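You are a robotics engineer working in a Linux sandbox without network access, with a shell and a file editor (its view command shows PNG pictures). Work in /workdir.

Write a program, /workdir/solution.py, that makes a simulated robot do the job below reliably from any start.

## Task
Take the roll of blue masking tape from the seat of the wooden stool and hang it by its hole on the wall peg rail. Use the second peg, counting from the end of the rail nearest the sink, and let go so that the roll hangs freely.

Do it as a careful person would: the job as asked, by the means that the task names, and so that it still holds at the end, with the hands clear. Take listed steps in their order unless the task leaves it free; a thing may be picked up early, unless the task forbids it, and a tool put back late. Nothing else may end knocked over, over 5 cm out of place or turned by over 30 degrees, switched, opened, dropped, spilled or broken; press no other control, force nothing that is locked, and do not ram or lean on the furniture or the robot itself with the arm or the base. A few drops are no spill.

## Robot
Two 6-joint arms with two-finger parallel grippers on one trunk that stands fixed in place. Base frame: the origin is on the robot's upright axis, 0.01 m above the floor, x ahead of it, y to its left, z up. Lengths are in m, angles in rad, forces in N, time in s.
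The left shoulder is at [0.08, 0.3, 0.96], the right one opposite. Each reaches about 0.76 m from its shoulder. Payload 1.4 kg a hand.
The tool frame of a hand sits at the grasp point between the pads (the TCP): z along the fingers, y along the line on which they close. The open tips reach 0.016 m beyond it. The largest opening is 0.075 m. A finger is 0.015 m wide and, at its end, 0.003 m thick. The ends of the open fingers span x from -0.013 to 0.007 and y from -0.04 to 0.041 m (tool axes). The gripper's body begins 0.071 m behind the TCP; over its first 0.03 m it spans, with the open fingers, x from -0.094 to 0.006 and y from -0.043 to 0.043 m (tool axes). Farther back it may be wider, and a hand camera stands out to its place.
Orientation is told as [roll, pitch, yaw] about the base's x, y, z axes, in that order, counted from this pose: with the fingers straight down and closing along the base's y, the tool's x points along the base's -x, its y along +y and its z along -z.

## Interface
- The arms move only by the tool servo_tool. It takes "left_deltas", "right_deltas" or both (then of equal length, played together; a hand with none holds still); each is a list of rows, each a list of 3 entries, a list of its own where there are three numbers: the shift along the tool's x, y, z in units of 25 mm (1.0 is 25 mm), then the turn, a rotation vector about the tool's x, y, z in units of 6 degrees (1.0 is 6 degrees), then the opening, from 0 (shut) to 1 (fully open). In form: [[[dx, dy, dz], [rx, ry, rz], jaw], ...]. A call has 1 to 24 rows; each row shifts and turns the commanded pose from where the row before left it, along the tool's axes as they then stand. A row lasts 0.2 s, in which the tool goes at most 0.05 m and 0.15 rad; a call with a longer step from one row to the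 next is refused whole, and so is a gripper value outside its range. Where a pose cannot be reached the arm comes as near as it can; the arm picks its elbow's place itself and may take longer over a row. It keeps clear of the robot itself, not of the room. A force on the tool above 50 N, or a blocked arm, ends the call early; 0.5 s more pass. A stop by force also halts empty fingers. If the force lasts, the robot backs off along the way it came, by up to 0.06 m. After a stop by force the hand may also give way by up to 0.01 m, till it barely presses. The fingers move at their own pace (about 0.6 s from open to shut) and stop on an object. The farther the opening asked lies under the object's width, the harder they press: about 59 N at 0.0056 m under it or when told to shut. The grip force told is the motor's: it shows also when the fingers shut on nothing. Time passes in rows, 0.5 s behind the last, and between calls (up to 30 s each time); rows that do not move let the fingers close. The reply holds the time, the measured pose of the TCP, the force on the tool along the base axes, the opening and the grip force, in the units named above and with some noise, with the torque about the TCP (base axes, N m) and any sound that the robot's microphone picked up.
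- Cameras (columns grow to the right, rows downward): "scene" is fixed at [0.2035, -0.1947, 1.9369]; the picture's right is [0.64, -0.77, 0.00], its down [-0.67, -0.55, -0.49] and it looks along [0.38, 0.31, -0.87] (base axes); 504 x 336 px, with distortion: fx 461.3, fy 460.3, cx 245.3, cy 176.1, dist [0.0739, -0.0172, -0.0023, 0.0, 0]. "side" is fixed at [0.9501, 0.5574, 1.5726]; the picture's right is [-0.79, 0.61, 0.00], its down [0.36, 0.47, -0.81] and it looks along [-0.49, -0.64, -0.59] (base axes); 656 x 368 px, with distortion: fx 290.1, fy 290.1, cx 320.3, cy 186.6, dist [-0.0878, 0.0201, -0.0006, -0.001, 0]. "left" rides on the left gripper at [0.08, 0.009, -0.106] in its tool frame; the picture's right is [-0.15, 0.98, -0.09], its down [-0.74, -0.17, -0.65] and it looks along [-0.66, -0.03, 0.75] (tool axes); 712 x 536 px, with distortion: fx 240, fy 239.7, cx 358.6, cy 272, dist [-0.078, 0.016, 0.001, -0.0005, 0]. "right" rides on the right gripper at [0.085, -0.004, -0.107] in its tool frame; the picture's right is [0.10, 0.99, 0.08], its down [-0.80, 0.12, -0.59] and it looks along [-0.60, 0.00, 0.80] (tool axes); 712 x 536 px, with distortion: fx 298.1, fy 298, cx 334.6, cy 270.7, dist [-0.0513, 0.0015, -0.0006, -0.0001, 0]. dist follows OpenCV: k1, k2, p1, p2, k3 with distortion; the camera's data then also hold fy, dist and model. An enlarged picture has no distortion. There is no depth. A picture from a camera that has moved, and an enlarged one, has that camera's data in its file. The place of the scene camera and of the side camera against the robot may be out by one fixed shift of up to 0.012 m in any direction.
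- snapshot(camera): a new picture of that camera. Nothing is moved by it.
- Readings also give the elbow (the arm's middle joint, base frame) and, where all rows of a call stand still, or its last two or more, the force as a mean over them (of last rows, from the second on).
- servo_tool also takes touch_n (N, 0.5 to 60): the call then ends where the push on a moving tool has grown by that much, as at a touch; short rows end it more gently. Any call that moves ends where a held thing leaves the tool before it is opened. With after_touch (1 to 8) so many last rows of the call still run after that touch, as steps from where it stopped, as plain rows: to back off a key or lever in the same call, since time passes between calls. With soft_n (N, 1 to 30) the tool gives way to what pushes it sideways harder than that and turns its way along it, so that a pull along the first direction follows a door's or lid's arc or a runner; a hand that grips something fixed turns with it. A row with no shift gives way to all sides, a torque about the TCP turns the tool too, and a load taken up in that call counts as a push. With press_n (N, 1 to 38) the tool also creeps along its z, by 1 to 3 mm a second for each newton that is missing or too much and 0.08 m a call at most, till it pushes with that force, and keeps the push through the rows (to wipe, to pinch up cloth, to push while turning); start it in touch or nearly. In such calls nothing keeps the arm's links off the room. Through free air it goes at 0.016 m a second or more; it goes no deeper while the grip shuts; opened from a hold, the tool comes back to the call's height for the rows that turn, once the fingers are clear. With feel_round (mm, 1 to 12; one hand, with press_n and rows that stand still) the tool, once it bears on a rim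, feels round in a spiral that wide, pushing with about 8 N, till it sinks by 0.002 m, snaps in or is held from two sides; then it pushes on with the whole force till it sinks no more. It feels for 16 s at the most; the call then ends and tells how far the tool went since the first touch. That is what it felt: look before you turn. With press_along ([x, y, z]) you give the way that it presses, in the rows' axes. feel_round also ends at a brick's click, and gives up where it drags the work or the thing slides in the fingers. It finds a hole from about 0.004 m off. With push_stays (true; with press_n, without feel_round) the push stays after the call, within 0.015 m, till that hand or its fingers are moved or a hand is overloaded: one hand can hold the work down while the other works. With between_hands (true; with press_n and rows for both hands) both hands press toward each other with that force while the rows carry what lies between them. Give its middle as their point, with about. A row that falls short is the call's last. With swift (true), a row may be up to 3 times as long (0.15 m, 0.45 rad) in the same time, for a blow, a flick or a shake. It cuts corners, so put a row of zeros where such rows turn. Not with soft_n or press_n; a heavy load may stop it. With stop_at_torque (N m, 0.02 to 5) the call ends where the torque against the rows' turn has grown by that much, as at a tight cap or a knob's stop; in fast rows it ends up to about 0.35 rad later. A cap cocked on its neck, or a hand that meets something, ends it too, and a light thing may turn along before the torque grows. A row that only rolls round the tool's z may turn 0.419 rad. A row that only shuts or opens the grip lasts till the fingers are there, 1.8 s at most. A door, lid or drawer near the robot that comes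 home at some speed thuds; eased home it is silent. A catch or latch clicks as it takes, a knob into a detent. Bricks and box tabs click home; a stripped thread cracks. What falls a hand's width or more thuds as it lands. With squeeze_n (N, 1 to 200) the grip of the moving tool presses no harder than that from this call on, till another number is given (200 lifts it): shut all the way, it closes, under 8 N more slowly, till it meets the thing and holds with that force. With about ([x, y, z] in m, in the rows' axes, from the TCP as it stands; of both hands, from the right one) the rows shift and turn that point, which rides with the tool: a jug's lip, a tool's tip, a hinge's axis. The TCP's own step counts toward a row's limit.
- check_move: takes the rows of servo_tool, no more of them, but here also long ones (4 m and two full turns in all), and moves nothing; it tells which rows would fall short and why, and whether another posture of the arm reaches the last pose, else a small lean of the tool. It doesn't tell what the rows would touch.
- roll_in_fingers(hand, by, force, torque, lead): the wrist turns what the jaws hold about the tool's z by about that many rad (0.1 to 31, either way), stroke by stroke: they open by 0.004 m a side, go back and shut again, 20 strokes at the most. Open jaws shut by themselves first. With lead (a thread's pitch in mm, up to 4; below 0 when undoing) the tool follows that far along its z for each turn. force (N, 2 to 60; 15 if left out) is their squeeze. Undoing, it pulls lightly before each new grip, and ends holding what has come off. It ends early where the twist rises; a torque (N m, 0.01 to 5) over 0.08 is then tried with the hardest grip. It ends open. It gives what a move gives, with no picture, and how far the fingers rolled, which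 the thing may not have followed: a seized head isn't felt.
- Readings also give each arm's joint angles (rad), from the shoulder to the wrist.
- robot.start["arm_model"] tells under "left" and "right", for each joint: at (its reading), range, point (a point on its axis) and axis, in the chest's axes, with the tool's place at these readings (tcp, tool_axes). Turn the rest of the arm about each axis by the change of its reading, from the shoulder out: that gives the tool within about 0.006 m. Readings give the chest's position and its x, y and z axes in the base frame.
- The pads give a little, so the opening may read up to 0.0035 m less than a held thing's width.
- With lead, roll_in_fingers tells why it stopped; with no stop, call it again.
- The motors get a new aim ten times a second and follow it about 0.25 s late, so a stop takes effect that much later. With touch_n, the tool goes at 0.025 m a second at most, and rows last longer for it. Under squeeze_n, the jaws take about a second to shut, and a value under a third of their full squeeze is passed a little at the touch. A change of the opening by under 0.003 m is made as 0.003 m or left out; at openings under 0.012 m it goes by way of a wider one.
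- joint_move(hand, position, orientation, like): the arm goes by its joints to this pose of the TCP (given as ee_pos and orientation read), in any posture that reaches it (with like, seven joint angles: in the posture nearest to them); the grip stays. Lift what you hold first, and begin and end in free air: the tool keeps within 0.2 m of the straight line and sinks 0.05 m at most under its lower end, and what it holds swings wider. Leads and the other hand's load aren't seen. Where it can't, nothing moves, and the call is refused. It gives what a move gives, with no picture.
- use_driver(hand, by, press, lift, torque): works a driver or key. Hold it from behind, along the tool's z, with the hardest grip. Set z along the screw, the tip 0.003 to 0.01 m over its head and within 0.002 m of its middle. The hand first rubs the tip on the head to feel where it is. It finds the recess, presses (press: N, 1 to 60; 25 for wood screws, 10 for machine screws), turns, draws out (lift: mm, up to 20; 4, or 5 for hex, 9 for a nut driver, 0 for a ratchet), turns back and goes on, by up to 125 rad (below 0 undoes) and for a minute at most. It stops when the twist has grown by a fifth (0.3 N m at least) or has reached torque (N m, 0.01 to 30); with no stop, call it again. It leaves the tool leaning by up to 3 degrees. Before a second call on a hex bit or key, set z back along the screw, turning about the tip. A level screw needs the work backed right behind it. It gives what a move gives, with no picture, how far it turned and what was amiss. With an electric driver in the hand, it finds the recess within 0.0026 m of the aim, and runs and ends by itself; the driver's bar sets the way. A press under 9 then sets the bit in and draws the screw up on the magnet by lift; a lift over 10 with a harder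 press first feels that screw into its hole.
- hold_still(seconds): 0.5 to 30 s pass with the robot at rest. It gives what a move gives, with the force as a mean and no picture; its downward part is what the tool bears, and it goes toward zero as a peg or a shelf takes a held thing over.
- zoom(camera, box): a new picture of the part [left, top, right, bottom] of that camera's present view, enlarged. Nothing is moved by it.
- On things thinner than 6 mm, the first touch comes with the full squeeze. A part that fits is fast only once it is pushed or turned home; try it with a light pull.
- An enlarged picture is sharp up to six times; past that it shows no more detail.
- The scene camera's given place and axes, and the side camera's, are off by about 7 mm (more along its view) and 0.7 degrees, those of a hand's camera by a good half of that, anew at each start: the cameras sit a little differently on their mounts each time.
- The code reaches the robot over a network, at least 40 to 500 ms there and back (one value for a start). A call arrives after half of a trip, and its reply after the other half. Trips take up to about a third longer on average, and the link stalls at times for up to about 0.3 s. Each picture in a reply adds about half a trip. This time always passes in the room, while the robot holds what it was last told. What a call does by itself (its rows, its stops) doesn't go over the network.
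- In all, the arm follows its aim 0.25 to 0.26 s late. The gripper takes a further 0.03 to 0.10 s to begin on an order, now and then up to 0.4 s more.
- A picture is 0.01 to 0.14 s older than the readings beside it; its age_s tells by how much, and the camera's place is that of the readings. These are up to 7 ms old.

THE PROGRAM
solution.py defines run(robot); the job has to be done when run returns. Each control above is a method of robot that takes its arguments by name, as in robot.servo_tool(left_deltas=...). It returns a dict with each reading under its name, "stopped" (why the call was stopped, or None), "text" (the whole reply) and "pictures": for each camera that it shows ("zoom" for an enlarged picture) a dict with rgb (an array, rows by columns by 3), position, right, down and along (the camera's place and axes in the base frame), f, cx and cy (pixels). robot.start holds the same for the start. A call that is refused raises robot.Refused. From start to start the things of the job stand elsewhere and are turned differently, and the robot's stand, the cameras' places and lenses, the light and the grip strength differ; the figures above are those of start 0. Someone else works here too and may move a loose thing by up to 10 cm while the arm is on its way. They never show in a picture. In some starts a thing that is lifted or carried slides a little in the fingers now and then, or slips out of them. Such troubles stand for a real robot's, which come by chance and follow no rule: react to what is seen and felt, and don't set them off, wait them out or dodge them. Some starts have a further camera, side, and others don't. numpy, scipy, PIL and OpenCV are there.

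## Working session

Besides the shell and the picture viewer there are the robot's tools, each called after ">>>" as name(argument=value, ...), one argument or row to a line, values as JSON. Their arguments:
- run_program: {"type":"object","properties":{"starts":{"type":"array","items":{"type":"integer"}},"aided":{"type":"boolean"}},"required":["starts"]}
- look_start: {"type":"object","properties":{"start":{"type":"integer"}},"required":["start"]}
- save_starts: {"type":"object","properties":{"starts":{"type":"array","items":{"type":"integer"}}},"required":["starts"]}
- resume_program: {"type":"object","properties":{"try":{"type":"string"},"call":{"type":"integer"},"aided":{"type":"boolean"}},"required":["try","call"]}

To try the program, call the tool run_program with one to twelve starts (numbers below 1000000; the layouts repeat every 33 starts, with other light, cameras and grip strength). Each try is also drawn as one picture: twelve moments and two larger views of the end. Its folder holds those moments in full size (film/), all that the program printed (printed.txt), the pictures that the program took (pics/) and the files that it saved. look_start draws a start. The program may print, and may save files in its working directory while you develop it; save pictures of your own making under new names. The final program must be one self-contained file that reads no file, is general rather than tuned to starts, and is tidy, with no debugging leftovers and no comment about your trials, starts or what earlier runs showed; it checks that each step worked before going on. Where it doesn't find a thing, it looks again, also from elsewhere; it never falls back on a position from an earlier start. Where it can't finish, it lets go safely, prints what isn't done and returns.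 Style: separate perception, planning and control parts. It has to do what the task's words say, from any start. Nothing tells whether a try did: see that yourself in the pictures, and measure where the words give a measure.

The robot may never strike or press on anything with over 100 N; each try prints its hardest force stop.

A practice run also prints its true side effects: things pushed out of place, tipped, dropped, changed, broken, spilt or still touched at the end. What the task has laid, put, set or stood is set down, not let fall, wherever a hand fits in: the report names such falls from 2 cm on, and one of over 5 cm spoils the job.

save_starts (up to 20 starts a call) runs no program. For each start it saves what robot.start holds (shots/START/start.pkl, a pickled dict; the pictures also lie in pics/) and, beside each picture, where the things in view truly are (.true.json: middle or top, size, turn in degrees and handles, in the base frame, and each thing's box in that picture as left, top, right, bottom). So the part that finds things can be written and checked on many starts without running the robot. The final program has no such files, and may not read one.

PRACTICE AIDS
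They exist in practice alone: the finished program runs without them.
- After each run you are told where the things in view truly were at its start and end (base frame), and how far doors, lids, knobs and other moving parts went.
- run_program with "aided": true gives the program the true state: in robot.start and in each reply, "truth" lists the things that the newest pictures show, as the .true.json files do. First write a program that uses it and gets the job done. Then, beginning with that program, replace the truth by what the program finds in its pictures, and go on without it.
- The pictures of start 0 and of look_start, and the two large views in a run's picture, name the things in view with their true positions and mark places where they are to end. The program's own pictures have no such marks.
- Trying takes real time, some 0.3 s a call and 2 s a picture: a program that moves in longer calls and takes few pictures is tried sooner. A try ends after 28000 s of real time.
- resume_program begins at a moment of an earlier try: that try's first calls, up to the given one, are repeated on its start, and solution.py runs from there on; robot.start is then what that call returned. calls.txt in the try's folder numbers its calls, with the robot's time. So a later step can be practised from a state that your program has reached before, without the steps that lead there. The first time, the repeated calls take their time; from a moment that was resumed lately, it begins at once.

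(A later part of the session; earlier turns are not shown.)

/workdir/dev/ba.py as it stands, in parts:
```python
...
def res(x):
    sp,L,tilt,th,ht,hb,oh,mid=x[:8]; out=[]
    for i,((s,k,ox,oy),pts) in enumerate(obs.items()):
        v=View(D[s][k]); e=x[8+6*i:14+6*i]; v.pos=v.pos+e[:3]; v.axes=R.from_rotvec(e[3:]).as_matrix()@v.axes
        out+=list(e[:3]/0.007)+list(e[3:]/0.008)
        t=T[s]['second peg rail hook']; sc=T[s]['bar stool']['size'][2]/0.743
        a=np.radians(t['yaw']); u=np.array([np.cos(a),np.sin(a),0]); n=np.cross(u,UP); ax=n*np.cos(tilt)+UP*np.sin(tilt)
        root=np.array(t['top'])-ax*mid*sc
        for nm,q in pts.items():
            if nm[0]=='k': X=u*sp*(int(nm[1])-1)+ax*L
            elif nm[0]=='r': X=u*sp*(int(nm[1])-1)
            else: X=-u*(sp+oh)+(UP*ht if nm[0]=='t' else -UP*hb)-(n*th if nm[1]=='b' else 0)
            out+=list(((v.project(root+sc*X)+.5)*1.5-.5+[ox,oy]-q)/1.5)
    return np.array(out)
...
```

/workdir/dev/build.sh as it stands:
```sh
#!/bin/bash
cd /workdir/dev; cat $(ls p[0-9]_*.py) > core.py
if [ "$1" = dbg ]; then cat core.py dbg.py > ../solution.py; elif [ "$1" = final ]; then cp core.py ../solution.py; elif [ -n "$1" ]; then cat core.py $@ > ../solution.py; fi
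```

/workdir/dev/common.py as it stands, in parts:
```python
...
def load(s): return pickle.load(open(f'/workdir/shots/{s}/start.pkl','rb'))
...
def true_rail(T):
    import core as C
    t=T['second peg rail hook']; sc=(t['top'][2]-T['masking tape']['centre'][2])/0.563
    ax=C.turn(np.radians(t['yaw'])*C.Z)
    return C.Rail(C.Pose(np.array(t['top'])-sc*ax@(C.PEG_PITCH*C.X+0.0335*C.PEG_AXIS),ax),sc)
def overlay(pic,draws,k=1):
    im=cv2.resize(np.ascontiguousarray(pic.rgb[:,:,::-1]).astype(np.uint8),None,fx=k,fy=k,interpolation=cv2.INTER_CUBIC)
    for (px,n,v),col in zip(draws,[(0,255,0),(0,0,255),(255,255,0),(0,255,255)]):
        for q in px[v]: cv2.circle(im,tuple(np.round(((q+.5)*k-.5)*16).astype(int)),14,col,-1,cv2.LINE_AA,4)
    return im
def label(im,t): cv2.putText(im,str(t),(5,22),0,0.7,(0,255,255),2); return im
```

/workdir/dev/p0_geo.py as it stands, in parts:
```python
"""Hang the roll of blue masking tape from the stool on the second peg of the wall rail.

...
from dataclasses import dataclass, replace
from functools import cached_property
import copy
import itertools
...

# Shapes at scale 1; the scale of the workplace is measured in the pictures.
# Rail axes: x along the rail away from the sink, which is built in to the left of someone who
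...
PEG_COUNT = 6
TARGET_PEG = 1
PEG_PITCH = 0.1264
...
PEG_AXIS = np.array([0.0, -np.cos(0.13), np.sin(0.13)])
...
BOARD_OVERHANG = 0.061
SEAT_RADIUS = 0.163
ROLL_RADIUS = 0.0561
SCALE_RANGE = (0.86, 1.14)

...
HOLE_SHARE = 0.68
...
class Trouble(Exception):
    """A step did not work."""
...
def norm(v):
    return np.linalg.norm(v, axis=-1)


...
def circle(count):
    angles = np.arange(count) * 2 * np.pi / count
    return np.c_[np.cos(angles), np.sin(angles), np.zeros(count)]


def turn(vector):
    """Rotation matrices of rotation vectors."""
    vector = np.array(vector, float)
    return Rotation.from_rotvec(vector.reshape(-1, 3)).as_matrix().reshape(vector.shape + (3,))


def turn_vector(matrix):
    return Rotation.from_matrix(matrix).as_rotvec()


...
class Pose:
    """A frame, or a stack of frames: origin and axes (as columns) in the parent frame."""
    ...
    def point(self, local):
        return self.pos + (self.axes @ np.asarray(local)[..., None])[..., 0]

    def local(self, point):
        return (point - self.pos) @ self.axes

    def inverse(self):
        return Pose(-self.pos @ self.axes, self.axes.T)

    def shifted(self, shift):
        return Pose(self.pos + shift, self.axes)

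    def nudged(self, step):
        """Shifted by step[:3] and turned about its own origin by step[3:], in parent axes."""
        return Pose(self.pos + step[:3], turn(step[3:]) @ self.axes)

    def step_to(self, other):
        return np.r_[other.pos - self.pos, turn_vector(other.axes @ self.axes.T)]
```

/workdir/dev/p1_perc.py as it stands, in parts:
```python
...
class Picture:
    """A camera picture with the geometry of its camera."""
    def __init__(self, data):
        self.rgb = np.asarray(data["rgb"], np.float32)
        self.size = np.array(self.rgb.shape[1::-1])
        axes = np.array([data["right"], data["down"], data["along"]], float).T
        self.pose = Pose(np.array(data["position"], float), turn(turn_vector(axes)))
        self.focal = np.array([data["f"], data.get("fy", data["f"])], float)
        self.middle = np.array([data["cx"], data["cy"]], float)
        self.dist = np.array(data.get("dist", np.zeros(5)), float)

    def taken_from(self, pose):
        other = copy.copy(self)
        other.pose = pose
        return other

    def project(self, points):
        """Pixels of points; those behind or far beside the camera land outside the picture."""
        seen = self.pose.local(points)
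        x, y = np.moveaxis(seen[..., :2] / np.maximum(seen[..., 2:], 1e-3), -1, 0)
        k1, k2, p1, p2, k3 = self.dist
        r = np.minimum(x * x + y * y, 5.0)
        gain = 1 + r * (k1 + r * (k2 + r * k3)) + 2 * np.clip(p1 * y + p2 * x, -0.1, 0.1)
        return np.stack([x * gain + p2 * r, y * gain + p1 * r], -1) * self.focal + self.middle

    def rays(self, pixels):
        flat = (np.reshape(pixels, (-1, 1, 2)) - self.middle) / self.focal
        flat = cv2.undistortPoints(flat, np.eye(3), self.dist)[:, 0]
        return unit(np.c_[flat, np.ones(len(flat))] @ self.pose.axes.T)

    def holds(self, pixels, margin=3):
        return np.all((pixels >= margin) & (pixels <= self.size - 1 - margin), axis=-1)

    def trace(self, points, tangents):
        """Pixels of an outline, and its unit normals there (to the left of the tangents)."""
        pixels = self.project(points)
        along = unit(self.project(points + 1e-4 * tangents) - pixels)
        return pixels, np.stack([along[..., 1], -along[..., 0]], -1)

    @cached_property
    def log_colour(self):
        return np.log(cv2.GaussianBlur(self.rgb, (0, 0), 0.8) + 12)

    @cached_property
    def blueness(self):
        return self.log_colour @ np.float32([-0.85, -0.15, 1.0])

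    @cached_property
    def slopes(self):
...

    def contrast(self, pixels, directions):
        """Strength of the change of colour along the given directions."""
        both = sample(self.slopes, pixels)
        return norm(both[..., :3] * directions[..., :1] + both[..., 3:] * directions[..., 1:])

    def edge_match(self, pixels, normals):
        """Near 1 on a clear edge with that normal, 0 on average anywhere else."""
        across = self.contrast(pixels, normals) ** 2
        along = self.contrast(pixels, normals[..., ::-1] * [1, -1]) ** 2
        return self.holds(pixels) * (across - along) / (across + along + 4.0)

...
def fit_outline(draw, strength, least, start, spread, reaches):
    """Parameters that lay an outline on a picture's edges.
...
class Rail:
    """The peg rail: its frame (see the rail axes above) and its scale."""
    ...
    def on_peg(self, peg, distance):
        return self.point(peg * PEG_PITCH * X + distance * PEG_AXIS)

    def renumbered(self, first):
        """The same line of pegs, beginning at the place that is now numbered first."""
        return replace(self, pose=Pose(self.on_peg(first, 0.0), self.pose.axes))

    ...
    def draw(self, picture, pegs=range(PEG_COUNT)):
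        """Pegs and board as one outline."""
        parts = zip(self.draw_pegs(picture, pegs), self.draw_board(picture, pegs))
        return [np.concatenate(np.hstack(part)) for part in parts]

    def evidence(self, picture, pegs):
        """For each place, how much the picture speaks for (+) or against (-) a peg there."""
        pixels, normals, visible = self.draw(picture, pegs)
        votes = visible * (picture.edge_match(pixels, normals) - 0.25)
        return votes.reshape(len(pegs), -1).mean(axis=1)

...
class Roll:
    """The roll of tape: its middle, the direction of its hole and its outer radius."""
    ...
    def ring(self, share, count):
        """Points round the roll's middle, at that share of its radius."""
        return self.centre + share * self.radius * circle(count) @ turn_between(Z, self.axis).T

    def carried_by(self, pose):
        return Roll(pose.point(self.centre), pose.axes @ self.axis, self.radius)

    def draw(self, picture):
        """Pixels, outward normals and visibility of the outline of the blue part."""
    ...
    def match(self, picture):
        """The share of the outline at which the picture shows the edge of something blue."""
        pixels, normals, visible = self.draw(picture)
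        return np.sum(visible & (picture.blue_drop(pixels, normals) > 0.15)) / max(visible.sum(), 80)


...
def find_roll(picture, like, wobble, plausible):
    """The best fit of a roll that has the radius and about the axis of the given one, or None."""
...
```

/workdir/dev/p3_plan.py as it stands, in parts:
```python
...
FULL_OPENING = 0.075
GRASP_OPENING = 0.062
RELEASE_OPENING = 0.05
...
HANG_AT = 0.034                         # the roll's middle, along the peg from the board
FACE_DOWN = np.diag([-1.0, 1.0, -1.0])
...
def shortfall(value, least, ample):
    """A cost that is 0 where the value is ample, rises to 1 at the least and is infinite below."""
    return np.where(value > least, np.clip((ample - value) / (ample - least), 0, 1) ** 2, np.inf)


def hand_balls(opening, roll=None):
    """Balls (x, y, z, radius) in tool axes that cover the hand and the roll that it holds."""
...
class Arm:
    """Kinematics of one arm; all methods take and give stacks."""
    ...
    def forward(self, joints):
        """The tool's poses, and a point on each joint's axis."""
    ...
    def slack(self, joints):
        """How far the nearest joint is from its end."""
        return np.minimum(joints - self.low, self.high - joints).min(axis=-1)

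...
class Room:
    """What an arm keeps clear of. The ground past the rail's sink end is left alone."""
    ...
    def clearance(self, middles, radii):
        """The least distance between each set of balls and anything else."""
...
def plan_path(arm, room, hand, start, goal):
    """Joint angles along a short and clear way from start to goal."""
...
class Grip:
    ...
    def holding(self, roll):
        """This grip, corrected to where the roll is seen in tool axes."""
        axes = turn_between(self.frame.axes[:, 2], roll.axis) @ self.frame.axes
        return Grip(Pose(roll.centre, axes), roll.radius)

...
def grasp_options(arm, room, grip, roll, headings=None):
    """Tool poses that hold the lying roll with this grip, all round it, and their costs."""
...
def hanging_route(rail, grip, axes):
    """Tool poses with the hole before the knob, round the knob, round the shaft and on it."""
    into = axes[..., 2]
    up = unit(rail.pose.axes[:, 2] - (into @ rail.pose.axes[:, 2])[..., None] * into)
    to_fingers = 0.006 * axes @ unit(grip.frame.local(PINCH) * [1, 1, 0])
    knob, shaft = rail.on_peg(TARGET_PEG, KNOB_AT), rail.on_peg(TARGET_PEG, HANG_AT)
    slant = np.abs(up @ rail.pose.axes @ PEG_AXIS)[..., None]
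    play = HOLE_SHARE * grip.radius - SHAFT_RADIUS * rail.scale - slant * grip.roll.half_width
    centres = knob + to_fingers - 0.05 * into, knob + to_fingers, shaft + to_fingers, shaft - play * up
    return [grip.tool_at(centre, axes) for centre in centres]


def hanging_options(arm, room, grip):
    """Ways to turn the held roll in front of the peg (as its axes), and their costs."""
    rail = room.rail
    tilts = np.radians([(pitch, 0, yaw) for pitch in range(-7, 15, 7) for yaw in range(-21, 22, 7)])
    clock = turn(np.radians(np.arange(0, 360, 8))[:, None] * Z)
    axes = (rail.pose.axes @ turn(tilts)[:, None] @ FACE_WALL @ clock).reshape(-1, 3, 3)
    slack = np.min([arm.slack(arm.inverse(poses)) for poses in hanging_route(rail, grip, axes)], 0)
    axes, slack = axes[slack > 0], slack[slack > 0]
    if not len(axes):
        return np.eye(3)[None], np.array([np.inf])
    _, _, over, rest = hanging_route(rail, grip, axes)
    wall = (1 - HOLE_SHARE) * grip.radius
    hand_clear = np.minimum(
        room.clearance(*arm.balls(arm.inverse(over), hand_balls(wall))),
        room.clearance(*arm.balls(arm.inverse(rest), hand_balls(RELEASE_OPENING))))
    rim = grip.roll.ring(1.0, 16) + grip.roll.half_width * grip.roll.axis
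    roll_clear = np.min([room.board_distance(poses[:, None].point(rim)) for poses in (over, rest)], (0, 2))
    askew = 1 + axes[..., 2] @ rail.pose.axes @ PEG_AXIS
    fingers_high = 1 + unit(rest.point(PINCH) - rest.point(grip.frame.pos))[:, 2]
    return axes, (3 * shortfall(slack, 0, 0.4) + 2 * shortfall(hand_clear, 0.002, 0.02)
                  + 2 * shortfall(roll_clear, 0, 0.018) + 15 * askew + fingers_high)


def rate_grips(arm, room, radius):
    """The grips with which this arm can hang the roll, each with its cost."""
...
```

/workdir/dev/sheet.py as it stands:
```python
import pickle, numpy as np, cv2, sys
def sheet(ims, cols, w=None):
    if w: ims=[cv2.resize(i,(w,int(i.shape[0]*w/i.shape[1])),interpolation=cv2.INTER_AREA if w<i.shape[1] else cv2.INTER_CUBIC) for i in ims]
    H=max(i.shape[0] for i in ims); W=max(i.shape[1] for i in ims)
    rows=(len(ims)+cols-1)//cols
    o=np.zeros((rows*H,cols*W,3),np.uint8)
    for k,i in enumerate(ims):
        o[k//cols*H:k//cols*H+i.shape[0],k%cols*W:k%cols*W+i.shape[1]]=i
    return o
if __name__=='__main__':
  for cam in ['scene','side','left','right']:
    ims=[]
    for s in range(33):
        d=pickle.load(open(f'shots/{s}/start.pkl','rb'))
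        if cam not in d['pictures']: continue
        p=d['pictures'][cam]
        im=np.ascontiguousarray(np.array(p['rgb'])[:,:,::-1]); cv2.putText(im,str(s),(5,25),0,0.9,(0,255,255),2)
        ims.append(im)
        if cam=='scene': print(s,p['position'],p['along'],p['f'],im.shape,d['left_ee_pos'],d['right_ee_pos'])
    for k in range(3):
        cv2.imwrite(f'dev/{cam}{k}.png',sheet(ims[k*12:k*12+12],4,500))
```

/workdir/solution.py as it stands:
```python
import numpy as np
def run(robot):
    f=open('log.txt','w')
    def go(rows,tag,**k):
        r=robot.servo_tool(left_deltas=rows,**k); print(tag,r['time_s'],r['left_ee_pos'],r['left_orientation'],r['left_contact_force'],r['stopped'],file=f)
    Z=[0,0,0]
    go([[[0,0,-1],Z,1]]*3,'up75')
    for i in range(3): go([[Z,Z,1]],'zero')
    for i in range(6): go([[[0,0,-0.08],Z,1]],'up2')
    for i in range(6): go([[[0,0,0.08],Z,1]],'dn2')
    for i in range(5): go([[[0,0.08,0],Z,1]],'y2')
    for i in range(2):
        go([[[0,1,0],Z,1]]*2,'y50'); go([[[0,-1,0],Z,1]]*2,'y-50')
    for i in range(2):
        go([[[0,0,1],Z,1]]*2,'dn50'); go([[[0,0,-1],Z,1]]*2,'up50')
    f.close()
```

```bash
cd /workdir/dev; df -h /workdir | tail -1; python3 - <<'E'
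s=open('p3_plan.py').read()
s=s.replace("to_fingers = 0.006 * axes @","to_fingers = axes @")
s=s.replace("""    centres = knob + to_fingers - 0.05 * into, knob + to_fingers, shaft + to_fingers, shaft - play * up
""","""    centres = (knob + 0.009 * to_fingers - 0.05 * into, knob + 0.009 * to_fingers,
               shaft + 0.014 * to_fingers, shaft - play * up)
""")
s=s.replace("range(-7, 15, 7)","range(-7, 22, 7)")
s+='''def viewpoints(arm, room, grip, picture, camera, front, wanted):
    """Joint angles near the front pose, best first, from which the hand sees the rail well.

    The picture tells what the hand and the roll hide, camera is its pose in tool axes, and
    wanted weighs the places on the rail, beginning with the one before the first peg.
    """
    rail = room.rail
    steps = np.random.default_rng(0).uniform([-0.12, -0.14, -0.06, -0.2, -0.5, -0.6],
                                             [0.08, -0.04, 0.04, 0.2, 0.5, 0.6], (500, 6))
    poses = Pose(front.pos + steps[:, :3] @ rail.pose.axes.T,
                 turn(steps[:, 3:] @ rail.pose.axes.T) @ front.axes)
    joints = arm.inverse(poses)
    clear = room.clearance(*arm.balls(joints, hand_balls(0.02, grip.roll)))
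    costs = (0.5 * shortfall(arm.slack(joints), 0.03, 0.25) + shortfall(clear, 0.035, 0.065)
             + norm(steps * [2, 1, 2, 0.4, 0.4, 0.4]))
    usable = np.flatnonzero(np.isfinite(costs))
    for k in usable:
        visible = rail.draw(picture.taken_from(poses[k] @ camera), range(-1, len(wanted) - 1))[2]
        costs[k] -= visible.reshape(len(wanted), -1).mean(axis=1) @ wanted
    return joints[usable[np.argsort(costs[usable])]]


def out_of_the_way(arm, room, hand, joints):
    """Joint angles near the present ones that leave ample room to everything."""
    noise = np.random.default_rng(0).normal(size=(1200, 6)) * [1, 0.6, 0.6, 0.5, 0.2, 0.2]
    options = joints + np.linspace(0, 0.9, len(noise))[:, None] * noise
    options = options[arm.slack(options) >= min(arm.slack(joints), 0.15)]
    clear = room.clearance(*arm.balls(options, hand))
    return options[np.argmin(norm(options - joints) + 30 * np.maximum(0.07 - clear, 0))]


'''
open('p3_plan.py','w').write(s)

s=open('p1_perc.py').read()
s=s.replace('''        self.dist = np.array(data.get("dist", np.zeros(5)), float)
''','''        self.dist = np.array(data.get("dist", np.zeros(5)), float)
        self.hidden = np.zeros(self.rgb.shape[:2], np.uint8)
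        self._smooth(0.8)

    def _smooth(self, blur):
        self.log_colour = np.log(cv2.GaussianBlur(self.rgb, (0, 0), blur) + 12)
        self.blueness = self.log_colour @ np.float32([-0.85, -0.15, 1.0])
        slopes = np.dstack([cv2.Sobel(self.log_colour, cv2.CV_32F, 1, 0),
                            cv2.Sobel(self.log_colour, cv2.CV_32F, 0, 1)])
        grain = max(np.percentile(norm(slopes), 35), 0.02)
        self.slopes = slopes / grain

    def blurred(self, blur):
        other = copy.copy(self)
        other._smooth(blur)
        return other

    def hide(self, solids):
        """Disregard what lies behind these convex solids, each given by its corners."""
        for corners in solids:
            hull = cv2.convexHull(np.int32(np.clip(self.project(corners), -3000, 3000)))
            cv2.fillConvexPoly(self.hidden, hull, 1)
''')
a=s.index("    @cached_property\n    def log_colour"); b=s.index("    def contrast(")
s=s[:a]+s[b:]
s=s.replace('''    def holds(self, pixels, margin=3):
        return np.all((pixels >= margin) & (pixels <= self.size - 1 - margin), axis=-1)
''','''    def holds(self, pixels):
        """Whether the picture shows the room at these pixels."""
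        inside = np.clip(pixels, 3, self.size - 4)
        column, row = np.moveaxis(inside.astype(int), -1, 0)
        return np.all(inside == pixels, axis=-1) & (self.hidden[row, column] == 0)
''')
s=s.replace('''    def renumbered(self''','''    def carried_by(self, pose):
        return replace(self, pose=pose @ self.pose)

    def renumbered(self''')
s+='''def find_seat(picture, near, reach, scale):
    """The middle of the stool's seat, within reach of the given point and at its height."""
    rim, coarse = circle(60), picture.blurred(2.0)
    offsets = np.arange(-reach, reach, 0.01)
    middles = near + np.stack(np.meshgrid(offsets, offsets, 0), -1).reshape(-1, 3)
    outlines = coarse.trace(middles[:, None] + SEAT_RADIUS * scale * rim, np.cross(Z, rim))
    return middles[np.argmax(coarse.edge_match(*outlines).sum(axis=1))]


def hand_solids(opening, roll):
    """Convex solids in tool axes that cover what a hand's camera sees of the hand and the roll."""
    def slab(xs, ys, z):
        return list(itertools.product(xs, ys, [z]))

    solids = [slab((-0.1, 0.012), (-0.06, 0.06), -0.06) + slab((-0.1, 0.01), (-0.06, 0.06), -0.15)]
    for side in -1, 1:
        solids.append(slab((-0.016, 0.011), side * (opening / 2 + np.array([-0.005, 0.008])), 0.02)
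                      + slab((-0.08, -0.005), side * (opening / 2 + np.array([-0.005, 0.046])), -0.065))
    rims = np.array([roll.ring(share, 24) + level * roll.half_width * roll.axis
                     for share in (HOLE_SHARE - 0.04, 1.04) for level in (-1.05, 1.05)])
    solids += [np.vstack([rims[:, k - 1], rims[:, k]]) for k in range(24)]
    return [np.array(solid) for solid in solids]


def locate_camera(picture, rail, shift, wobble):
    """The picture with the camera's pose at which the rail fits it best, and how well it fits.

    The given pose may be out by about shift and wobble.
    """
    places = range(-1, PEG_COUNT)
    spread = np.repeat([shift, wobble], 3)

    def moved(view, step):
        return view.taken_from(view.pose.nudged(step))

    def support(view, step):
        return np.maximum(rail.evidence(moved(view, step), places), 0).sum()

    def fitted(view, step, reaches):
        pegs = np.array(places)[rail.evidence(moved(view, step), places) > -0.1]
        return fit_outline(lambda p: rail.draw(moved(view, p), np.union1d(pegs, TARGET_PEG)),
                           view.contrast, 2.0, step, spread, reaches)

    coarse = picture.blurred(2.5)
    steps = np.random.default_rng(0).normal(size=(1200, 6)) * spread
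    steps = [np.zeros(6)] + sorted(steps, key=lambda step: -support(coarse, step))[:12]
    steps = [fitted(picture, fitted(coarse, step, (14, 10, 7)), (6, 4, 3, 2)) for step in steps]
    best = max(steps, key=lambda step: support(picture, step) - 0.003 * norm(step / spread) ** 2)
    return moved(picture, best), support(picture, best)


'''
open('p1_perc.py','w').write(s)
s=open('p0_geo.py').read()
s=s.replace("from functools import cached_property\n","").replace("SEAT_RADIUS = 0.163\n","SEAT_RADIUS = 0.163\nSEAT_HEIGHT = 0.743\n")
open('p0_geo.py','w').write(s)
E
cat > p4_ctl.py <<'E'
# ----------------------------------------------------------------------------------------------
# Control
# ----------------------------------------------------------------------------------------------

class Link:
    """The robot, with its latest readings."""

    def __init__(self, robot):
        self.robot = robot
        self.readings = dict(robot.start)

    def call(self, control, **arguments):
        try:
            reply = getattr(self.robot, control)(**arguments)
        except self.robot.Refused as refusal:
            raise Trouble(f"{control} was refused: {refusal}") from refusal
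        self.readings.update(reply)
        return reply

    def picture(self, camera):
        return Picture(self.call("snapshot", camera=camera)["pictures"][camera])

    def close_up(self, camera, point, reach):
        """An enlarged picture of what lies within reach of a point, from a fixed camera."""
        whole = Picture(self.robot.start["pictures"][camera])
        half = max(reach * whole.focal[0] / norm(point - whole.pose.pos), 20)
        middle = np.clip(whole.project(point), 0, whole.size)
        box = np.clip([middle - half, middle + half], 0, whole.size).astype(int).ravel().tolist()
        return Picture(self.call("zoom", camera=camera, box=box)["pictures"]["zoom"])


class Hand:
    """One arm with its gripper. It remembers its aim, which the soft joints trail."""

    def __init__(self, link, side):
        self.link, self.side = link, side
        self.arm = Arm(link.robot.start, side)
        self.aim = self.pose
        self.jaw = self.width
        self.grip = None
        self.camera = self.pose.inverse() @ Picture(link.robot.start["pictures"][side]).pose

    def reading(self, name):
        return np.array(self.link.readings[f"{self.side}_{name}"], float)

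    @property
    def pose(self):
        axes = Rotation.from_euler("xyz", self.reading("orientation")).as_matrix() @ FACE_DOWN
        return Pose(self.reading("ee_pos"), axes)

    @property
    def joints(self):
        return self.reading("joint angles")[self.arm.real_joints]

    @property
    def width(self):
        return float(self.reading("gripper_width"))

    @property
    def shape(self):
        return hand_balls(self.width, self.grip and self.grip.roll)

    def balls(self):
        return self.arm.balls(self.joints[None], self.shape)

    def look(self):
        return self.link.picture(self.side).taken_from(self.pose @ self.camera)

    def _play(self, poses, **options):
        """Aim at each pose in turn, a row for each. Tells whether all rows were played."""
        jaw = min(self.jaw / FULL_OPENING, 1.0)
        for first in range(0, len(poses), 24):
            part = [self.aim, *poses[first:first + 24]]
            steps = [a.inverse() @ b for a, b in zip(part, part[1:])]
            rows = [[(step.pos / 0.025).tolist(), (turn_vector(step.axes) / np.radians(6)).tolist(), jaw]
                    for step in steps]
            reply = self.link.call("servo_tool", **{f"{self.side}_deltas": rows}, **options)
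            self.aim = self.pose if reply["stopped"] else part[-1]
            if self.grip and self.width < 0.006:
                self.grip = None
                raise Trouble("the roll slipped out of the fingers")
            if reply["stopped"]:
                return False
        return True

    def set_jaw(self, width):
        self.jaw = width
        self._play([self.aim] * 3)

    def glide(self, aim, speed, **options):
        """Move the aim along a straight line, at speed metres a second."""
        step = self.aim.step_to(aim)
        rows = int(max(norm(step[:3]) / (0.2 * speed), norm(step[3:]) / 0.08)) + 1
        return self._play([self.aim.nudged(step * (k + 1) / rows) for k in range(rows)], **options)

    def move_to(self, goal, speed=0.08, tolerance=0.002, **options):
        """Go straight to a pose, making up for the joints' lag. Tells whether nothing stopped it."""
        for _ in range(4):
            lead = np.clip(self.pose.step_to(self.aim), *np.outer([-1, 1], np.repeat([0.02, 0.08], 3)))
            if not self.glide(goal.nudged(lead), speed, **options):
                return False
            if norm(goal.pos - self.pose.pos) < tolerance:
                break
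        return True

    def travel(self, room, goal):
        """Go to these joint angles by a clear way."""
        poses = self.arm.forward(plan_path(self.arm, room, self.shape, self.joints, goal))[0]
        kept = [poses[0]]
        for k in range(1, len(poses.pos)):
            step = kept[-1].step_to(poses[k])
            if norm(step[:3]) > 0.035 or norm(step[3:]) > 0.13:
                kept.append(poses[k - 1])
        if not self._play(kept + [poses[-1]]):
            raise Trouble(f"the {self.side} arm was stopped on its way")


E
cat > exp1.py <<'E'
import pickle, json
class Rec:
    def __init__(s,robot): s.r=robot; s.start=robot.start; s.Refused=robot.Refused; s.calls=[]
    def __getattr__(s,n):
        def f(**k):
            rep=getattr(s.r,n)(**k)
            s.calls.append((n,k,{**rep,'pictures':{c:{a:b for a,b in p.items() if a!='rgb'} for c,p in rep['pictures'].items()}}))
            if rep['stopped']: log('STOP',rep['stopped'])
            return rep
        return f
def log(*a): print(len(REC.calls),*a,file=LOG,flush=True)
def run(robot):
    global REC,LOG
    np.set_printoptions(precision=4,suppress=True,linewidth=200)
    LOG=open('log.txt','w'); REC=Rec(robot); marks=[]
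    try: exp(REC,marks)
    finally: pickle.dump({'start':robot.start,'calls':REC.calls,'marks':marks},open('rec.pkl','wb'))
def exp(robot,marks):
    link=Link(robot); hands=[Hand(link,s) for s in ('left','right')]
    TT={}
    def tru():
        TT.update({t['name']:t for t in link.readings['truth']}); return TT
    T=tru(); t=T['second peg rail hook']; sc=(t['top'][2]-T['masking tape']['centre'][2])/0.563; ax=turn(np.radians(t['yaw'])*Z)
    rail=Rail(Pose(np.array(t['top'])-sc*ax@(PEG_PITCH*X+0.0335*PEG_AXIS),ax),sc)
    roll=Roll(np.array(T['masking tape']['centre']),-Z,ROLL_RADIUS*sc); c0=roll.centre
    seat=find_seat(Picture(robot.start['pictures']['scene']),roll.centre-roll.half_width*Z,0.15,sc); log('seat',seat,T.get('bar stool'))
    room=Room(rail,seat); best=None
    for h in hands:
        for g,c in rate_grips(h.arm,room,roll.radius):
            P,k=grasp_options(h.arm,room,g,roll)
            if best is None or c+k.min()<best[0]: best=(c+k.min(),h,g,P[k.argmin()],np.radians([6.*k.argmin()]))
    c,h,g,P,head=best; o=[x for x in hands if x is not h][0]; log('plan',h.side,c,np.degrees(turn_vector(g.frame.axes)),g.frame.pos)
    m,r=h.arm.balls(np.array([h.arm.inverse(P.shifted(z*Z)) for z in (0,0.1)]),h.shape)
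    q=out_of_the_way(o.arm,replace(room,other_arm=(m.reshape(1,-1,3),np.tile(r,2))),o.shape,o.joints)
    if norm(q-o.joints)>0.1: log('park',q-o.joints); o.travel(replace(room,other_arm=h.balls()),q)
    room=replace(room,other_arm=o.balls()); h.jaw=GRASP_OPENING
    h.travel(room,h.arm.inverse(P.shifted(0.1*Z))); log('lag',h.pose.step_to(h.aim),'fk',h.pose.step_to(h.arm.forward(h.joints[None])[0][0]))
    for z in (0.045,0.04,0,None):
        pic=h.look(); marks.append(('pick',len(REC.calls))); roll=find_roll(pic,roll,0.07,lambda r:True)
        log('roll err',roll.centre-tru()['masking tape']['centre'],np.degrees(roll.axis[:2]),roll.match(pic),'moved',tru()['masking tape']['centre']-c0)
        P=grasp_options(h.arm,room,g,roll,head)[0][0]
        if z is not None: h.move_to(P.shifted(-z*roll.axis),0.05); log('at',h.pose.step_to(P),h.reading('contact_force'))
    h.set_jaw(0); log('width',h.width,h.reading('grip_force')); h.grip=g
    def inhand():
        pic=h.look(); marks.append(('held',len(REC.calls))); r=find_roll(pic,h.grip.roll.carried_by(h.pose),0.3,lambda r:True); loc=r.carried_by(h.pose.inverse()); h.grip=h.grip.holding(loc)
        T=tru()['masking tape']
        log('inhand',loc.centre-g.frame.pos,np.degrees(g.frame.axes.T@loc.axis)[:2].round(1),round(r.match(pic),2),'err',r.centre-T['centre'],'tilt',T['tilt'],np.degrees(np.arccos(abs(r.axis[2]))).round(1),h.width)
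        pic.hide([h.pose.point(s) for s in hand_solids(h.width,loc)]); return pic
    inhand(); h.move_to(P.shifted(0.07*Z),tolerance=0.02); pic=inhand()
    A,k=hanging_options(h.arm,room,h.grip); log('hang cost',k.min()); route=hanging_route(rail,h.grip,A[k.argmin()])
    h.travel(room,viewpoints(h.arm,room,h.grip,pic,h.camera,route[0],np.array([1,1,1,1,.5]))[0])
    D=Pose(np.zeros(3),np.eye(3))
    for i,stage in enumerate((0,0,1,2,3,None)):
        pic=inhand(); rp,sup=locate_camera(pic.taken_from(D.inverse()@pic.pose),rail,*((0.015,0.05) if i==0 else (0.006,0.02)))
        D=pic.pose@rp.pose.inverse(); rr=rail.carried_by(D)
        est=rr.pose.local(h.pose.point(h.grip.frame.pos)); tr=rail.pose.local(np.array(tru()['masking tape']['centre']))
        log(' rail',round(sup,2),rr.on_peg(1,.04)-rail.on_peg(1,.04),np.degrees(turn_vector(D.axes)).round(1),'REL ERR',est-tr,'true',tr-sc*(PEG_PITCH*X+HANG_AT*PEG_AXIS),h.reading('contact_force'))
        if i in(1,4): link.close_up('scene',rail.on_peg(1,0.06),0.13)
        if i==0:
            A,k=hanging_options(h.arm,replace(room,rail=rr),h.grip); log('hang cost',k.min()); a=rr.pose.axes.T@A[k.argmin()]
            if not np.isfinite(k.min()): return
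        if stage is not None:
            G=hanging_route(rr,h.grip,rr.pose.axes@a)[stage]; h.move_to(G,0.05); log(' at',h.pose.step_to(G)[:3],h.arm.slack(h.joints))
    G=h.grip; h.grip=None; h.set_jaw(RELEASE_OPENING); h.look(); log('released',rail.pose.local(np.array(tru()['masking tape']['centre']))-sc*(PEG_PITCH*X+HANG_AT*PEG_AXIS))
    h.glide(h.aim.shifted(-0.09*(rr.pose.axes@a)[:,2]),0.05); h.look(); link.close_up('scene',rail.on_peg(1,0.06),0.13)
    log('end',rail.pose.local(np.array(tru()['masking tape']['centre']))-sc*(PEG_PITCH*X+HANG_AT*PEG_AXIS),tru()['masking tape']['tilt'])
E
./build.sh exp1.py
```

```text
/dev/vda        252G  1.8G   80G   3% /
```

>>> run_program(
  starts=[0,1,21],
  aided=true,
)

```text
start 0: the program ran to its end; ended at 52 s after 42 calls; force stops 0; side effects: none; picture: runs/006_start0/film.png
truly, at the start (base frame, m): masking tape middle [0.564, 0.21, 0.709], turned 33.0 degrees; second peg rail hook top [0.638, -0.069, 1.246], turned -134.0 degrees; bar stool middle [0.549, 0.125, 0.342], turned 139.0 degrees
truly, at the end (base frame, m): masking tape middle [0.643, -0.076, 1.206], turned 43.0 degrees; second peg rail hook top [0.638, -0.069, 1.246], turned -134.0 degrees

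start 1: the program crashed; ended at 21 s after 15 calls; force stops 0; side effects: none; picture: runs/006_start1/film.png
truly, at the start (base frame, m): masking tape middle [0.546, 0.068, 0.796], turned -17.0 degrees; second peg rail hook top [0.661, -0.192, 1.388], turned -134.0 degrees
truly, at the end (base frame, m): masking tape middle [0.522, -0.008, 0.796], turned -32.0 degrees; second peg rail hook top [0.661, -0.192, 1.388], turned -134.0 degrees; bar stool middle [0.559, -0.002, 0.392], turned 136.0 degrees
Traceback (most recent call last):
  File "solution.py", line 950, in run
    try: exp(REC,marks)
         ~~~^^^^^^^^^^^
  File "solution.py", line 983, in exp
    inhand(); h.move_to(P.shifted(0.07*Z),tolerance=0.02); pic=inhand()
              ~~~~~~~~~^^^^^^^^^^^^^^^^^^^^^^^^^^^^^^^^^^
  File "solution.py", line 917, in move_to
    if not self.glide(goal.nudged(lead), speed, **options):
           ~~~~~~~~~~^^^^^^^^^^^^^^^^^^^^^^^^^^^^^^^^^^^^^
  File "solution.py", line 911, in glide
    return self._play([self.aim.nudged(step * (k + 1) / rows) for k in range(rows)], **options)
           ~~~~~~~~~~^^^^^^^^^^^^^^^^^^^^^^^^^^^^^^^^^^^^^^^^^^^^^^^^^^^^^^^^^^^^^^^^^^^^^^^^^^
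  File "solution.py", line 898, in _play
    raise Trouble("the roll slipped out of the fingers")
<run_path>.Trouble: the roll slipped out of the fingers

start 21: the program ran to its end; ended at 77 s after 46 calls; force stops 0; side effects: none; picture: runs/006_start21/film.png
truly, at the start (base frame, m): masking tape middle [0.588, 0.194, 0.78], turned -76.0 degrees; second peg rail hook top [0.633, -0.065, 1.363], turned -131.0 degrees; bar stool middle [0.523, 0.133, 0.383], turned 139.0 degrees
truly, at the end (base frame, m): masking tape middle [0.645, -0.075, 1.319], turned -133.0 degrees; second peg rail hook top [0.633, -0.065, 1.363], turned -131.0 degrees
```

```bash
cd /workdir; for d in runs/006*; do echo $d; cat $d/log.txt; done
```

```text
runs/006_start0
0 seat [0.544  0.12   0.6971] {'name': 'bar stool', 'centre': [0.549, 0.125, 0.342], 'size': [0.361, 0.361, 0.709], 'yaw': 139.0, 'tilt': 0, 'foot_top_z': [-0.012, 0.697]}
0 plan left 0.17981586738490782 [0. 0. 0.] [-0.003  -0.0449  0.0081]
0 park [ 0.2285 -0.1525  0.1105 -0.0015 -0.055  -0.0148]
2 lag [ 0.0013 -0.0005 -0.0038  0.0057  0.0013 -0.0004] fk [-0.      0.0005  0.      0.0008 -0.      0.0002]
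3 roll err [-0.0064 -0.0062 -0.003 ] [0.6453 3.3558] 1.0 moved [0. 0. 0.]
7 at [-0.0011  0.0034 -0.0461 -0.001   0.0028 -0.0024] [-4.5  1.4  0. ]
8 roll err [-0.0052 -0.0058 -0.0032] [-0.5358  2.937 ] 0.9166666666666666 moved [0. 0. 0.]
10 at [-0.      0.0023 -0.0382 -0.0055 -0.0068  0.0047] [-11.2   1.3   2.6]
11 roll err [-0.0052 -0.0041 -0.0028] [-1.472   2.3897] 0.8981481481481481 moved [0. 0. 0.]
13 at [ 0.     -0.0002  0.0013 -0.0001 -0.0027  0.001 ] [-2.7  0.   2.2]
14 roll err [-0.0044 -0.0038 -0.0035] [-0.1705  1.7801] 0.8425925925925926 moved [0. 0. 0.]
15 width 0.0181 58.8
16 inhand [-0.0063  0.001  -0.0008] [ 0.  -1.5] 0.76 err [-0.0041 -0.0035 -0.0029] tilt 0 1.6 0.0181
18 inhand [-0.002   0.0006  0.0058] [7.2 0.7] 0.78 err [-0.0032 -0.0033 -0.0027] tilt 8 7.0 0.0161
18 hang cost 0.27843247117090886
20 inhand [-0.0026  0.0003  0.0071] [7.8 0.6] 0.75 err [ 0.0068 -0.0034  0.0003] tilt 91 89.4 0.016
20  rail 1.06 [ 0.0047 -0.0024 -0.0119] [4.7 0.1 0. ] REL ERR [-0.002   0.0009  0.0079] true [ 0.0862 -0.1637  0.0129] [ 5.5 -3.9  2.8]
20 hang cost 0.26752384583853006
22  at [ 0.0002 -0.0002 -0.    ] 0.45748999999999973
23 inhand [-0.0023  0.0004  0.0063] [7.8 0.7] 0.74 err [ 0.0044 -0.0038 -0.0001] tilt 88 86.6 0.016
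23  rail 0.35 [-0.0017  0.0035 -0.0138] [ 5.3 -0.4  0.5] REL ERR [0.0004 0.0095 0.0094] true [ 0.0006 -0.0894 -0.0111] [-1.1 -0.6 -1.8]
27  at [ 0.0004  0.     -0.0009] 0.47248999999999985
28 inhand [-0.0025  0.0003  0.0065] [8.  0.5] 0.76 err [ 0.0043 -0.0041  0.    ] tilt 88 86.8 0.016
28  rail 0.5 [-0.0033  0.0052 -0.0142] [ 5.3 -0.7  0.8] REL ERR [0.0003 0.0119 0.01  ] true [ 0.0011 -0.0971 -0.0121] [ 4.2 -1.2 -0.1]
30  at [-0.0007 -0.0008  0.0001] 0.47248999999999985
31 inhand [-0.0023  0.0004  0.0062] [8.  0.5] 0.77 err [ 0.0025 -0.0059  0.0002] tilt 88 86.8 0.016
31  rail 0.3 [-0.0076 -0.0072 -0.0142] [ 5.7 -0.7 -0.2] REL ERR [-0.0075  0.0066  0.0113] true [-0.003  -0.0497 -0.0171] [-9.4  5.  -4. ]
32  at [ 0.0004  0.0004 -0.0003] 0.47448999999999986
33 inhand [-0.0024  0.0008  0.006 ] [7.9 0.1] 0.69 err [ 0.0019 -0.0064  0.0005] tilt 87 86.9 0.016
33  rail 0.43 [ 0.0027 -0.0082 -0.0082] [ 5.3 -1.1 -0.5] REL ERR [ 0.0009 -0.0007  0.0093] true [ 0.0091 -0.0075 -0.0291] [-6.3  4.8 -2.6]
36  at [-0.0008 -0.0009 -0.0006] 0.47948999999999975
37 inhand [-0.0018  0.0007  0.0058] [8.2 0.5] 0.69 err [ 0.0032 -0.0028  0.0012] tilt 88 86.7 0.016
37  rail 0.36 [ 0.0046 -0.006  -0.0078] [ 5.  -1.1 -0.4] REL ERR [ 0.0007 -0.0019  0.0093] true [ 0.0014  0.0019 -0.0371] [ 2.9 -1.4  0.9]
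39 released [ 0.0016  0.0089 -0.0401]
42 end [ 0.0016  0.0089 -0.0401] 84
runs/006_start1
0 seat [ 0.566  -0.002   0.7828] None
0 plan right 2.1834224284787727 [  0. -24.   0.] [-0.0043  0.0496  0.009 ]
1 lag [ 0.0032 -0.0015  0.0008 -0.0038  0.0029 -0.0117] fk [-0.0001 -0.0001 -0.0007 -0.0011  0.0018  0.0003]
2 roll err [-0.0027 -0.0201  0.0036] [ 1.6452 -2.0233] 0.8518518518518519 moved [0. 0. 0.]
4 at [ 0.0006 -0.001  -0.0452  0.0015 -0.0009  0.0088] [-1.9  0.5 -0.4]
5 roll err [ 0.0014 -0.014  -0.0029] [-0.4044 -2.513 ] 0.7314814814814815 moved [-0.013 -0.06   0.   ]
6 at [-0.0009 -0.0006 -0.0387  0.0088  0.0087 -0.0054] [-5.2 -1.7  0. ]
7 roll err [ 0.0053 -0.0133 -0.0048] [-1.1263 -2.4035] 0.8703703703703703 moved [-0.013 -0.06   0.   ]
11 at [-0.0022 -0.0042 -0.0019 -0.0193  0.0131 -0.0032] [-9.4 -3.   1.7]
12 roll err [ 0.0067 -0.0099 -0.0058] [-1.5753 -1.6858] 0.7962962962962963 moved [-0.013 -0.06   0.   ]
13 width 0.0226 52.2
14 inhand [-0.0148 -0.0038  0.0015] [-1.3 -2.5] 0.75 err [ 0.0055 -0.0108 -0.0064] tilt 0 3.3 0.0226
15 STOP stopped in row 5 (right hand): the held thing left the tool; the commanded pose is now the measured one
runs/006_start21
0 seat [0.498 0.124 0.767] {'name': 'bar stool', 'centre': [0.523, 0.133, 0.383], 'size': [0.392, 0.392, 0.769], 'yaw': 139.0, 'tilt': 0, 'foot_top_z': [-0.002, 0.767]}
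0 plan left 1.6120714878922677 [ 0. 24.  0.] [-0.0016  0.0488  0.0091]
0 park [ 0.2155  0.0475 -0.0228 -0.0119  0.0277 -0.0477]
2 lag [ 0.0024  0.0002 -0.0031  0.0046 -0.0039  0.008 ] fk [ 0.0001  0.0003 -0.0003 -0.0006  0.0004  0.0019]
3 roll err [-0.0012  0.0003 -0.0003] [0.4686 1.2888] 1.0 moved [0. 0. 0.]
7 at [ 0.0011  0.0003 -0.0428 -0.003  -0.0049  0.0005] [ 0.7 -0.2 -0.9]
8 roll err [ 0.0004 -0.0016  0.0009] [0.1181 1.1381] 0.9722222222222222 moved [0. 0. 0.]
11 at [-0.0012  0.0014 -0.0411 -0.002   0.0052 -0.0008] [ 3.7 -1.5  1.3]
12 roll err [ 0.     -0.0019  0.0005] [0.004  1.2173] 0.9722222222222222 moved [0. 0. 0.]
13 at [ 0.0002  0.0005 -0.0017  0.002  -0.0049  0.0005] [0.5 0.7 1.5]
14 roll err [ 0.0007 -0.0008  0.0009] [-0.3202  0.8134] 0.8888888888888888 moved [0. 0. 0.]
15 width 0.0162 58.0
16 inhand [ 0.0026 -0.0021 -0.0012] [0.  0.9] 0.85 err [ 0.0007 -0.0008  0.0005] tilt 1 1.8 0.0162
19 inhand [ 0.0026 -0.0015 -0.0012] [-0.   0.6] 0.81 err [0.001  0.0015 0.0013] tilt 1 1.3 0.0162
19 hang cost 1.516281121700689
21 inhand [ 0.0025 -0.0015 -0.0007] [0.  0.4] 0.81 err [ 0.0083  0.0003 -0.0037] tilt 93 87.0 0.0162
21  rail 2.51 [ 0.0132 -0.0043 -0.0193] [2.5 1.7 0.7] REL ERR [-0.0023 -0.0036  0.0026] true [-0.0329 -0.2467 -0.0621] [ 4.8 -1.6  2.1]
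21 hang cost 1.9865388524328693
23  at [-0.0005  0.0003 -0.0001] 0.9969999999999999
24 inhand [ 0.0023 -0.0013 -0.0008] [-0.2  0.2] 0.81 err [ 0.0088  0.0053 -0.0019] tilt 94 85.9 0.0162
24  rail 1.73 [ 0.0142  0.0006 -0.0101] [1.9 1.1 0.9] REL ERR [-0.0011 -0.0067  0.0054] true [ 0.0114 -0.0797 -0.0201] [-8.2  4.4 -6. ]
27  at [ 0.0002  0.0002 -0.0003] 0.976
28 inhand [ 0.0024 -0.0013 -0.0009] [-0.2  0.3] 0.81 err [ 0.0089  0.0056 -0.0018] tilt 95 85.1 0.0162
28  rail 1.89 [ 0.0138  0.0008 -0.01  ] [1.9 1.  0.9] REL ERR [-0.0017 -0.0067  0.0054] true [ 0.0084 -0.0823 -0.0121] [-4.2  2.5 -3.9]
30  at [-0.     -0.0001 -0.0008] 0.595
31 inhand [ 0.0023 -0.0014 -0.0007] [-0.1  0.5] 0.81 err [ 0.006   0.0032 -0.0012] tilt 95 84.6 0.0162
31  rail 1.23 [ 0.0097 -0.0047 -0.0066] [2.  0.8 0.5] REL ERR [-0.0037 -0.0078  0.0043] true [ 0.0034 -0.0323 -0.0081] [-1.1  1.1 -1.5]
35  at [-0.002   0.0013  0.0068] -0.021999999999999964
36 inhand [ 0.0024 -0.0016 -0.0008] [-0.1  0.8] 0.76 err [ 0.003   0.0052 -0.0009] tilt 94 85.4 0.0162
36  rail 0.7 [ 0.0066 -0.0021 -0.0032] [1.5 0.7 0.4] REL ERR [-0.0028 -0.007   0.0027] true [ 0.0124  0.0152 -0.0231] [ 1.  -1.1 -0.1]
40  at [-0.0005 -0.0002 -0.0003] 0.292
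41 inhand [ 0.0025 -0.0018 -0.0008] [0.  0.9] 0.78 err [ 0.0071  0.0067 -0.0001] tilt 95 84.5 0.0162
41  rail 0.62 [ 0.0025 -0.009  -0.0007] [1.9 0.6 0.3] REL ERR [-0.0142 -0.0059  0.0008] true [ 0.0062  0.0086 -0.0321] [ 6.3 -5.5  2.9]
43 released [-0.0003  0.0161 -0.0441]
46 end [-0.0003  0.0161 -0.0441] 85
```

```bash
cd /workdir/dev; cat >> common.py <<'E'
class Run:
    def __init__(s,name):
        s.dir=glob.glob(f'/workdir/runs/{name}')[0]; s.d=pickle.load(open(s.dir+'/rec.pkl','rb')); s.calls=s.d['calls']; s.start=s.d['start']
    def pic(s,n):
        import core as C
        (c,p),=s.calls[n-1][2]['pictures'].items()
        return C.Picture({**p,'rgb':cv2.imread(f'{s.dir}/pics/{n:03d}_{c}.png')[:,:,::-1]})
    def cam(s,n): return ''.join(s.calls[n-1][2]['pictures'])
    def readings(s,n):
        r=dict(s.start)
        for c in s.calls[:n]: r.update(c[2])
        return r
    def truth(s,n):
        T={t['name']:t for t in s.start['truth']}
        for c in s.calls[:n]: T.update({t['name']:t for t in c[2]['truth']})
        return T
    def pose(s,n,side):
        import core as C
        r=s.readings(n); return C.Pose(np.array(r[side+'_ee_pos']),C.Rotation.from_euler('xyz',r[side+'_orientation']).as_matrix()@C.FACE_DOWN)
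E
cat > v_run.py <<'E'
from common import *; import sys
ims=[]
for a in sys.argv[2:]:
    name,ns=a.split(':'); r=Run(name)
    for n in map(int,ns.split(',')): ims.append(label(overlay(r.pic(n),[]),f'{name} {n}'))
cv2.imwrite('a.png',sheet(ims,4 if len(ims)!=6 else 3,int(sys.argv[1])))
E
python3 v_run.py 480 006_start0:16,20,23,37 006_start1:2,7,12,14 006_start21:16,21,24,41
```

```text
[ WARN:0@0.303] global loadsave.cpp:275 findDecoder imread_('/workdir/runs/006_start0/pics/020_left.png'): can't open/read file: check file path/integrity
Traceback (most recent call last):
  File "/workdir/dev/v_run.py", line 5, in <module>
    for n in map(int,ns.split(',')): ims.append(label(overlay(r.pic(n),[]),f'{name} {n}'))
                                                              ~~~~~^^^
  File "/workdir/dev/common.py", line 29, in pic
    return C.Picture({**p,'rgb':cv2.imread(f'{s.dir}/pics/{n:03d}_{c}.png')[:,:,::-1]})
                                ~~~~~~~~~~~~~~~~~~~~~~~~~~~~~~~~~~~~~~~~~~~^^^^^^^^^^
TypeError: 'NoneType' object is not subscriptable
```

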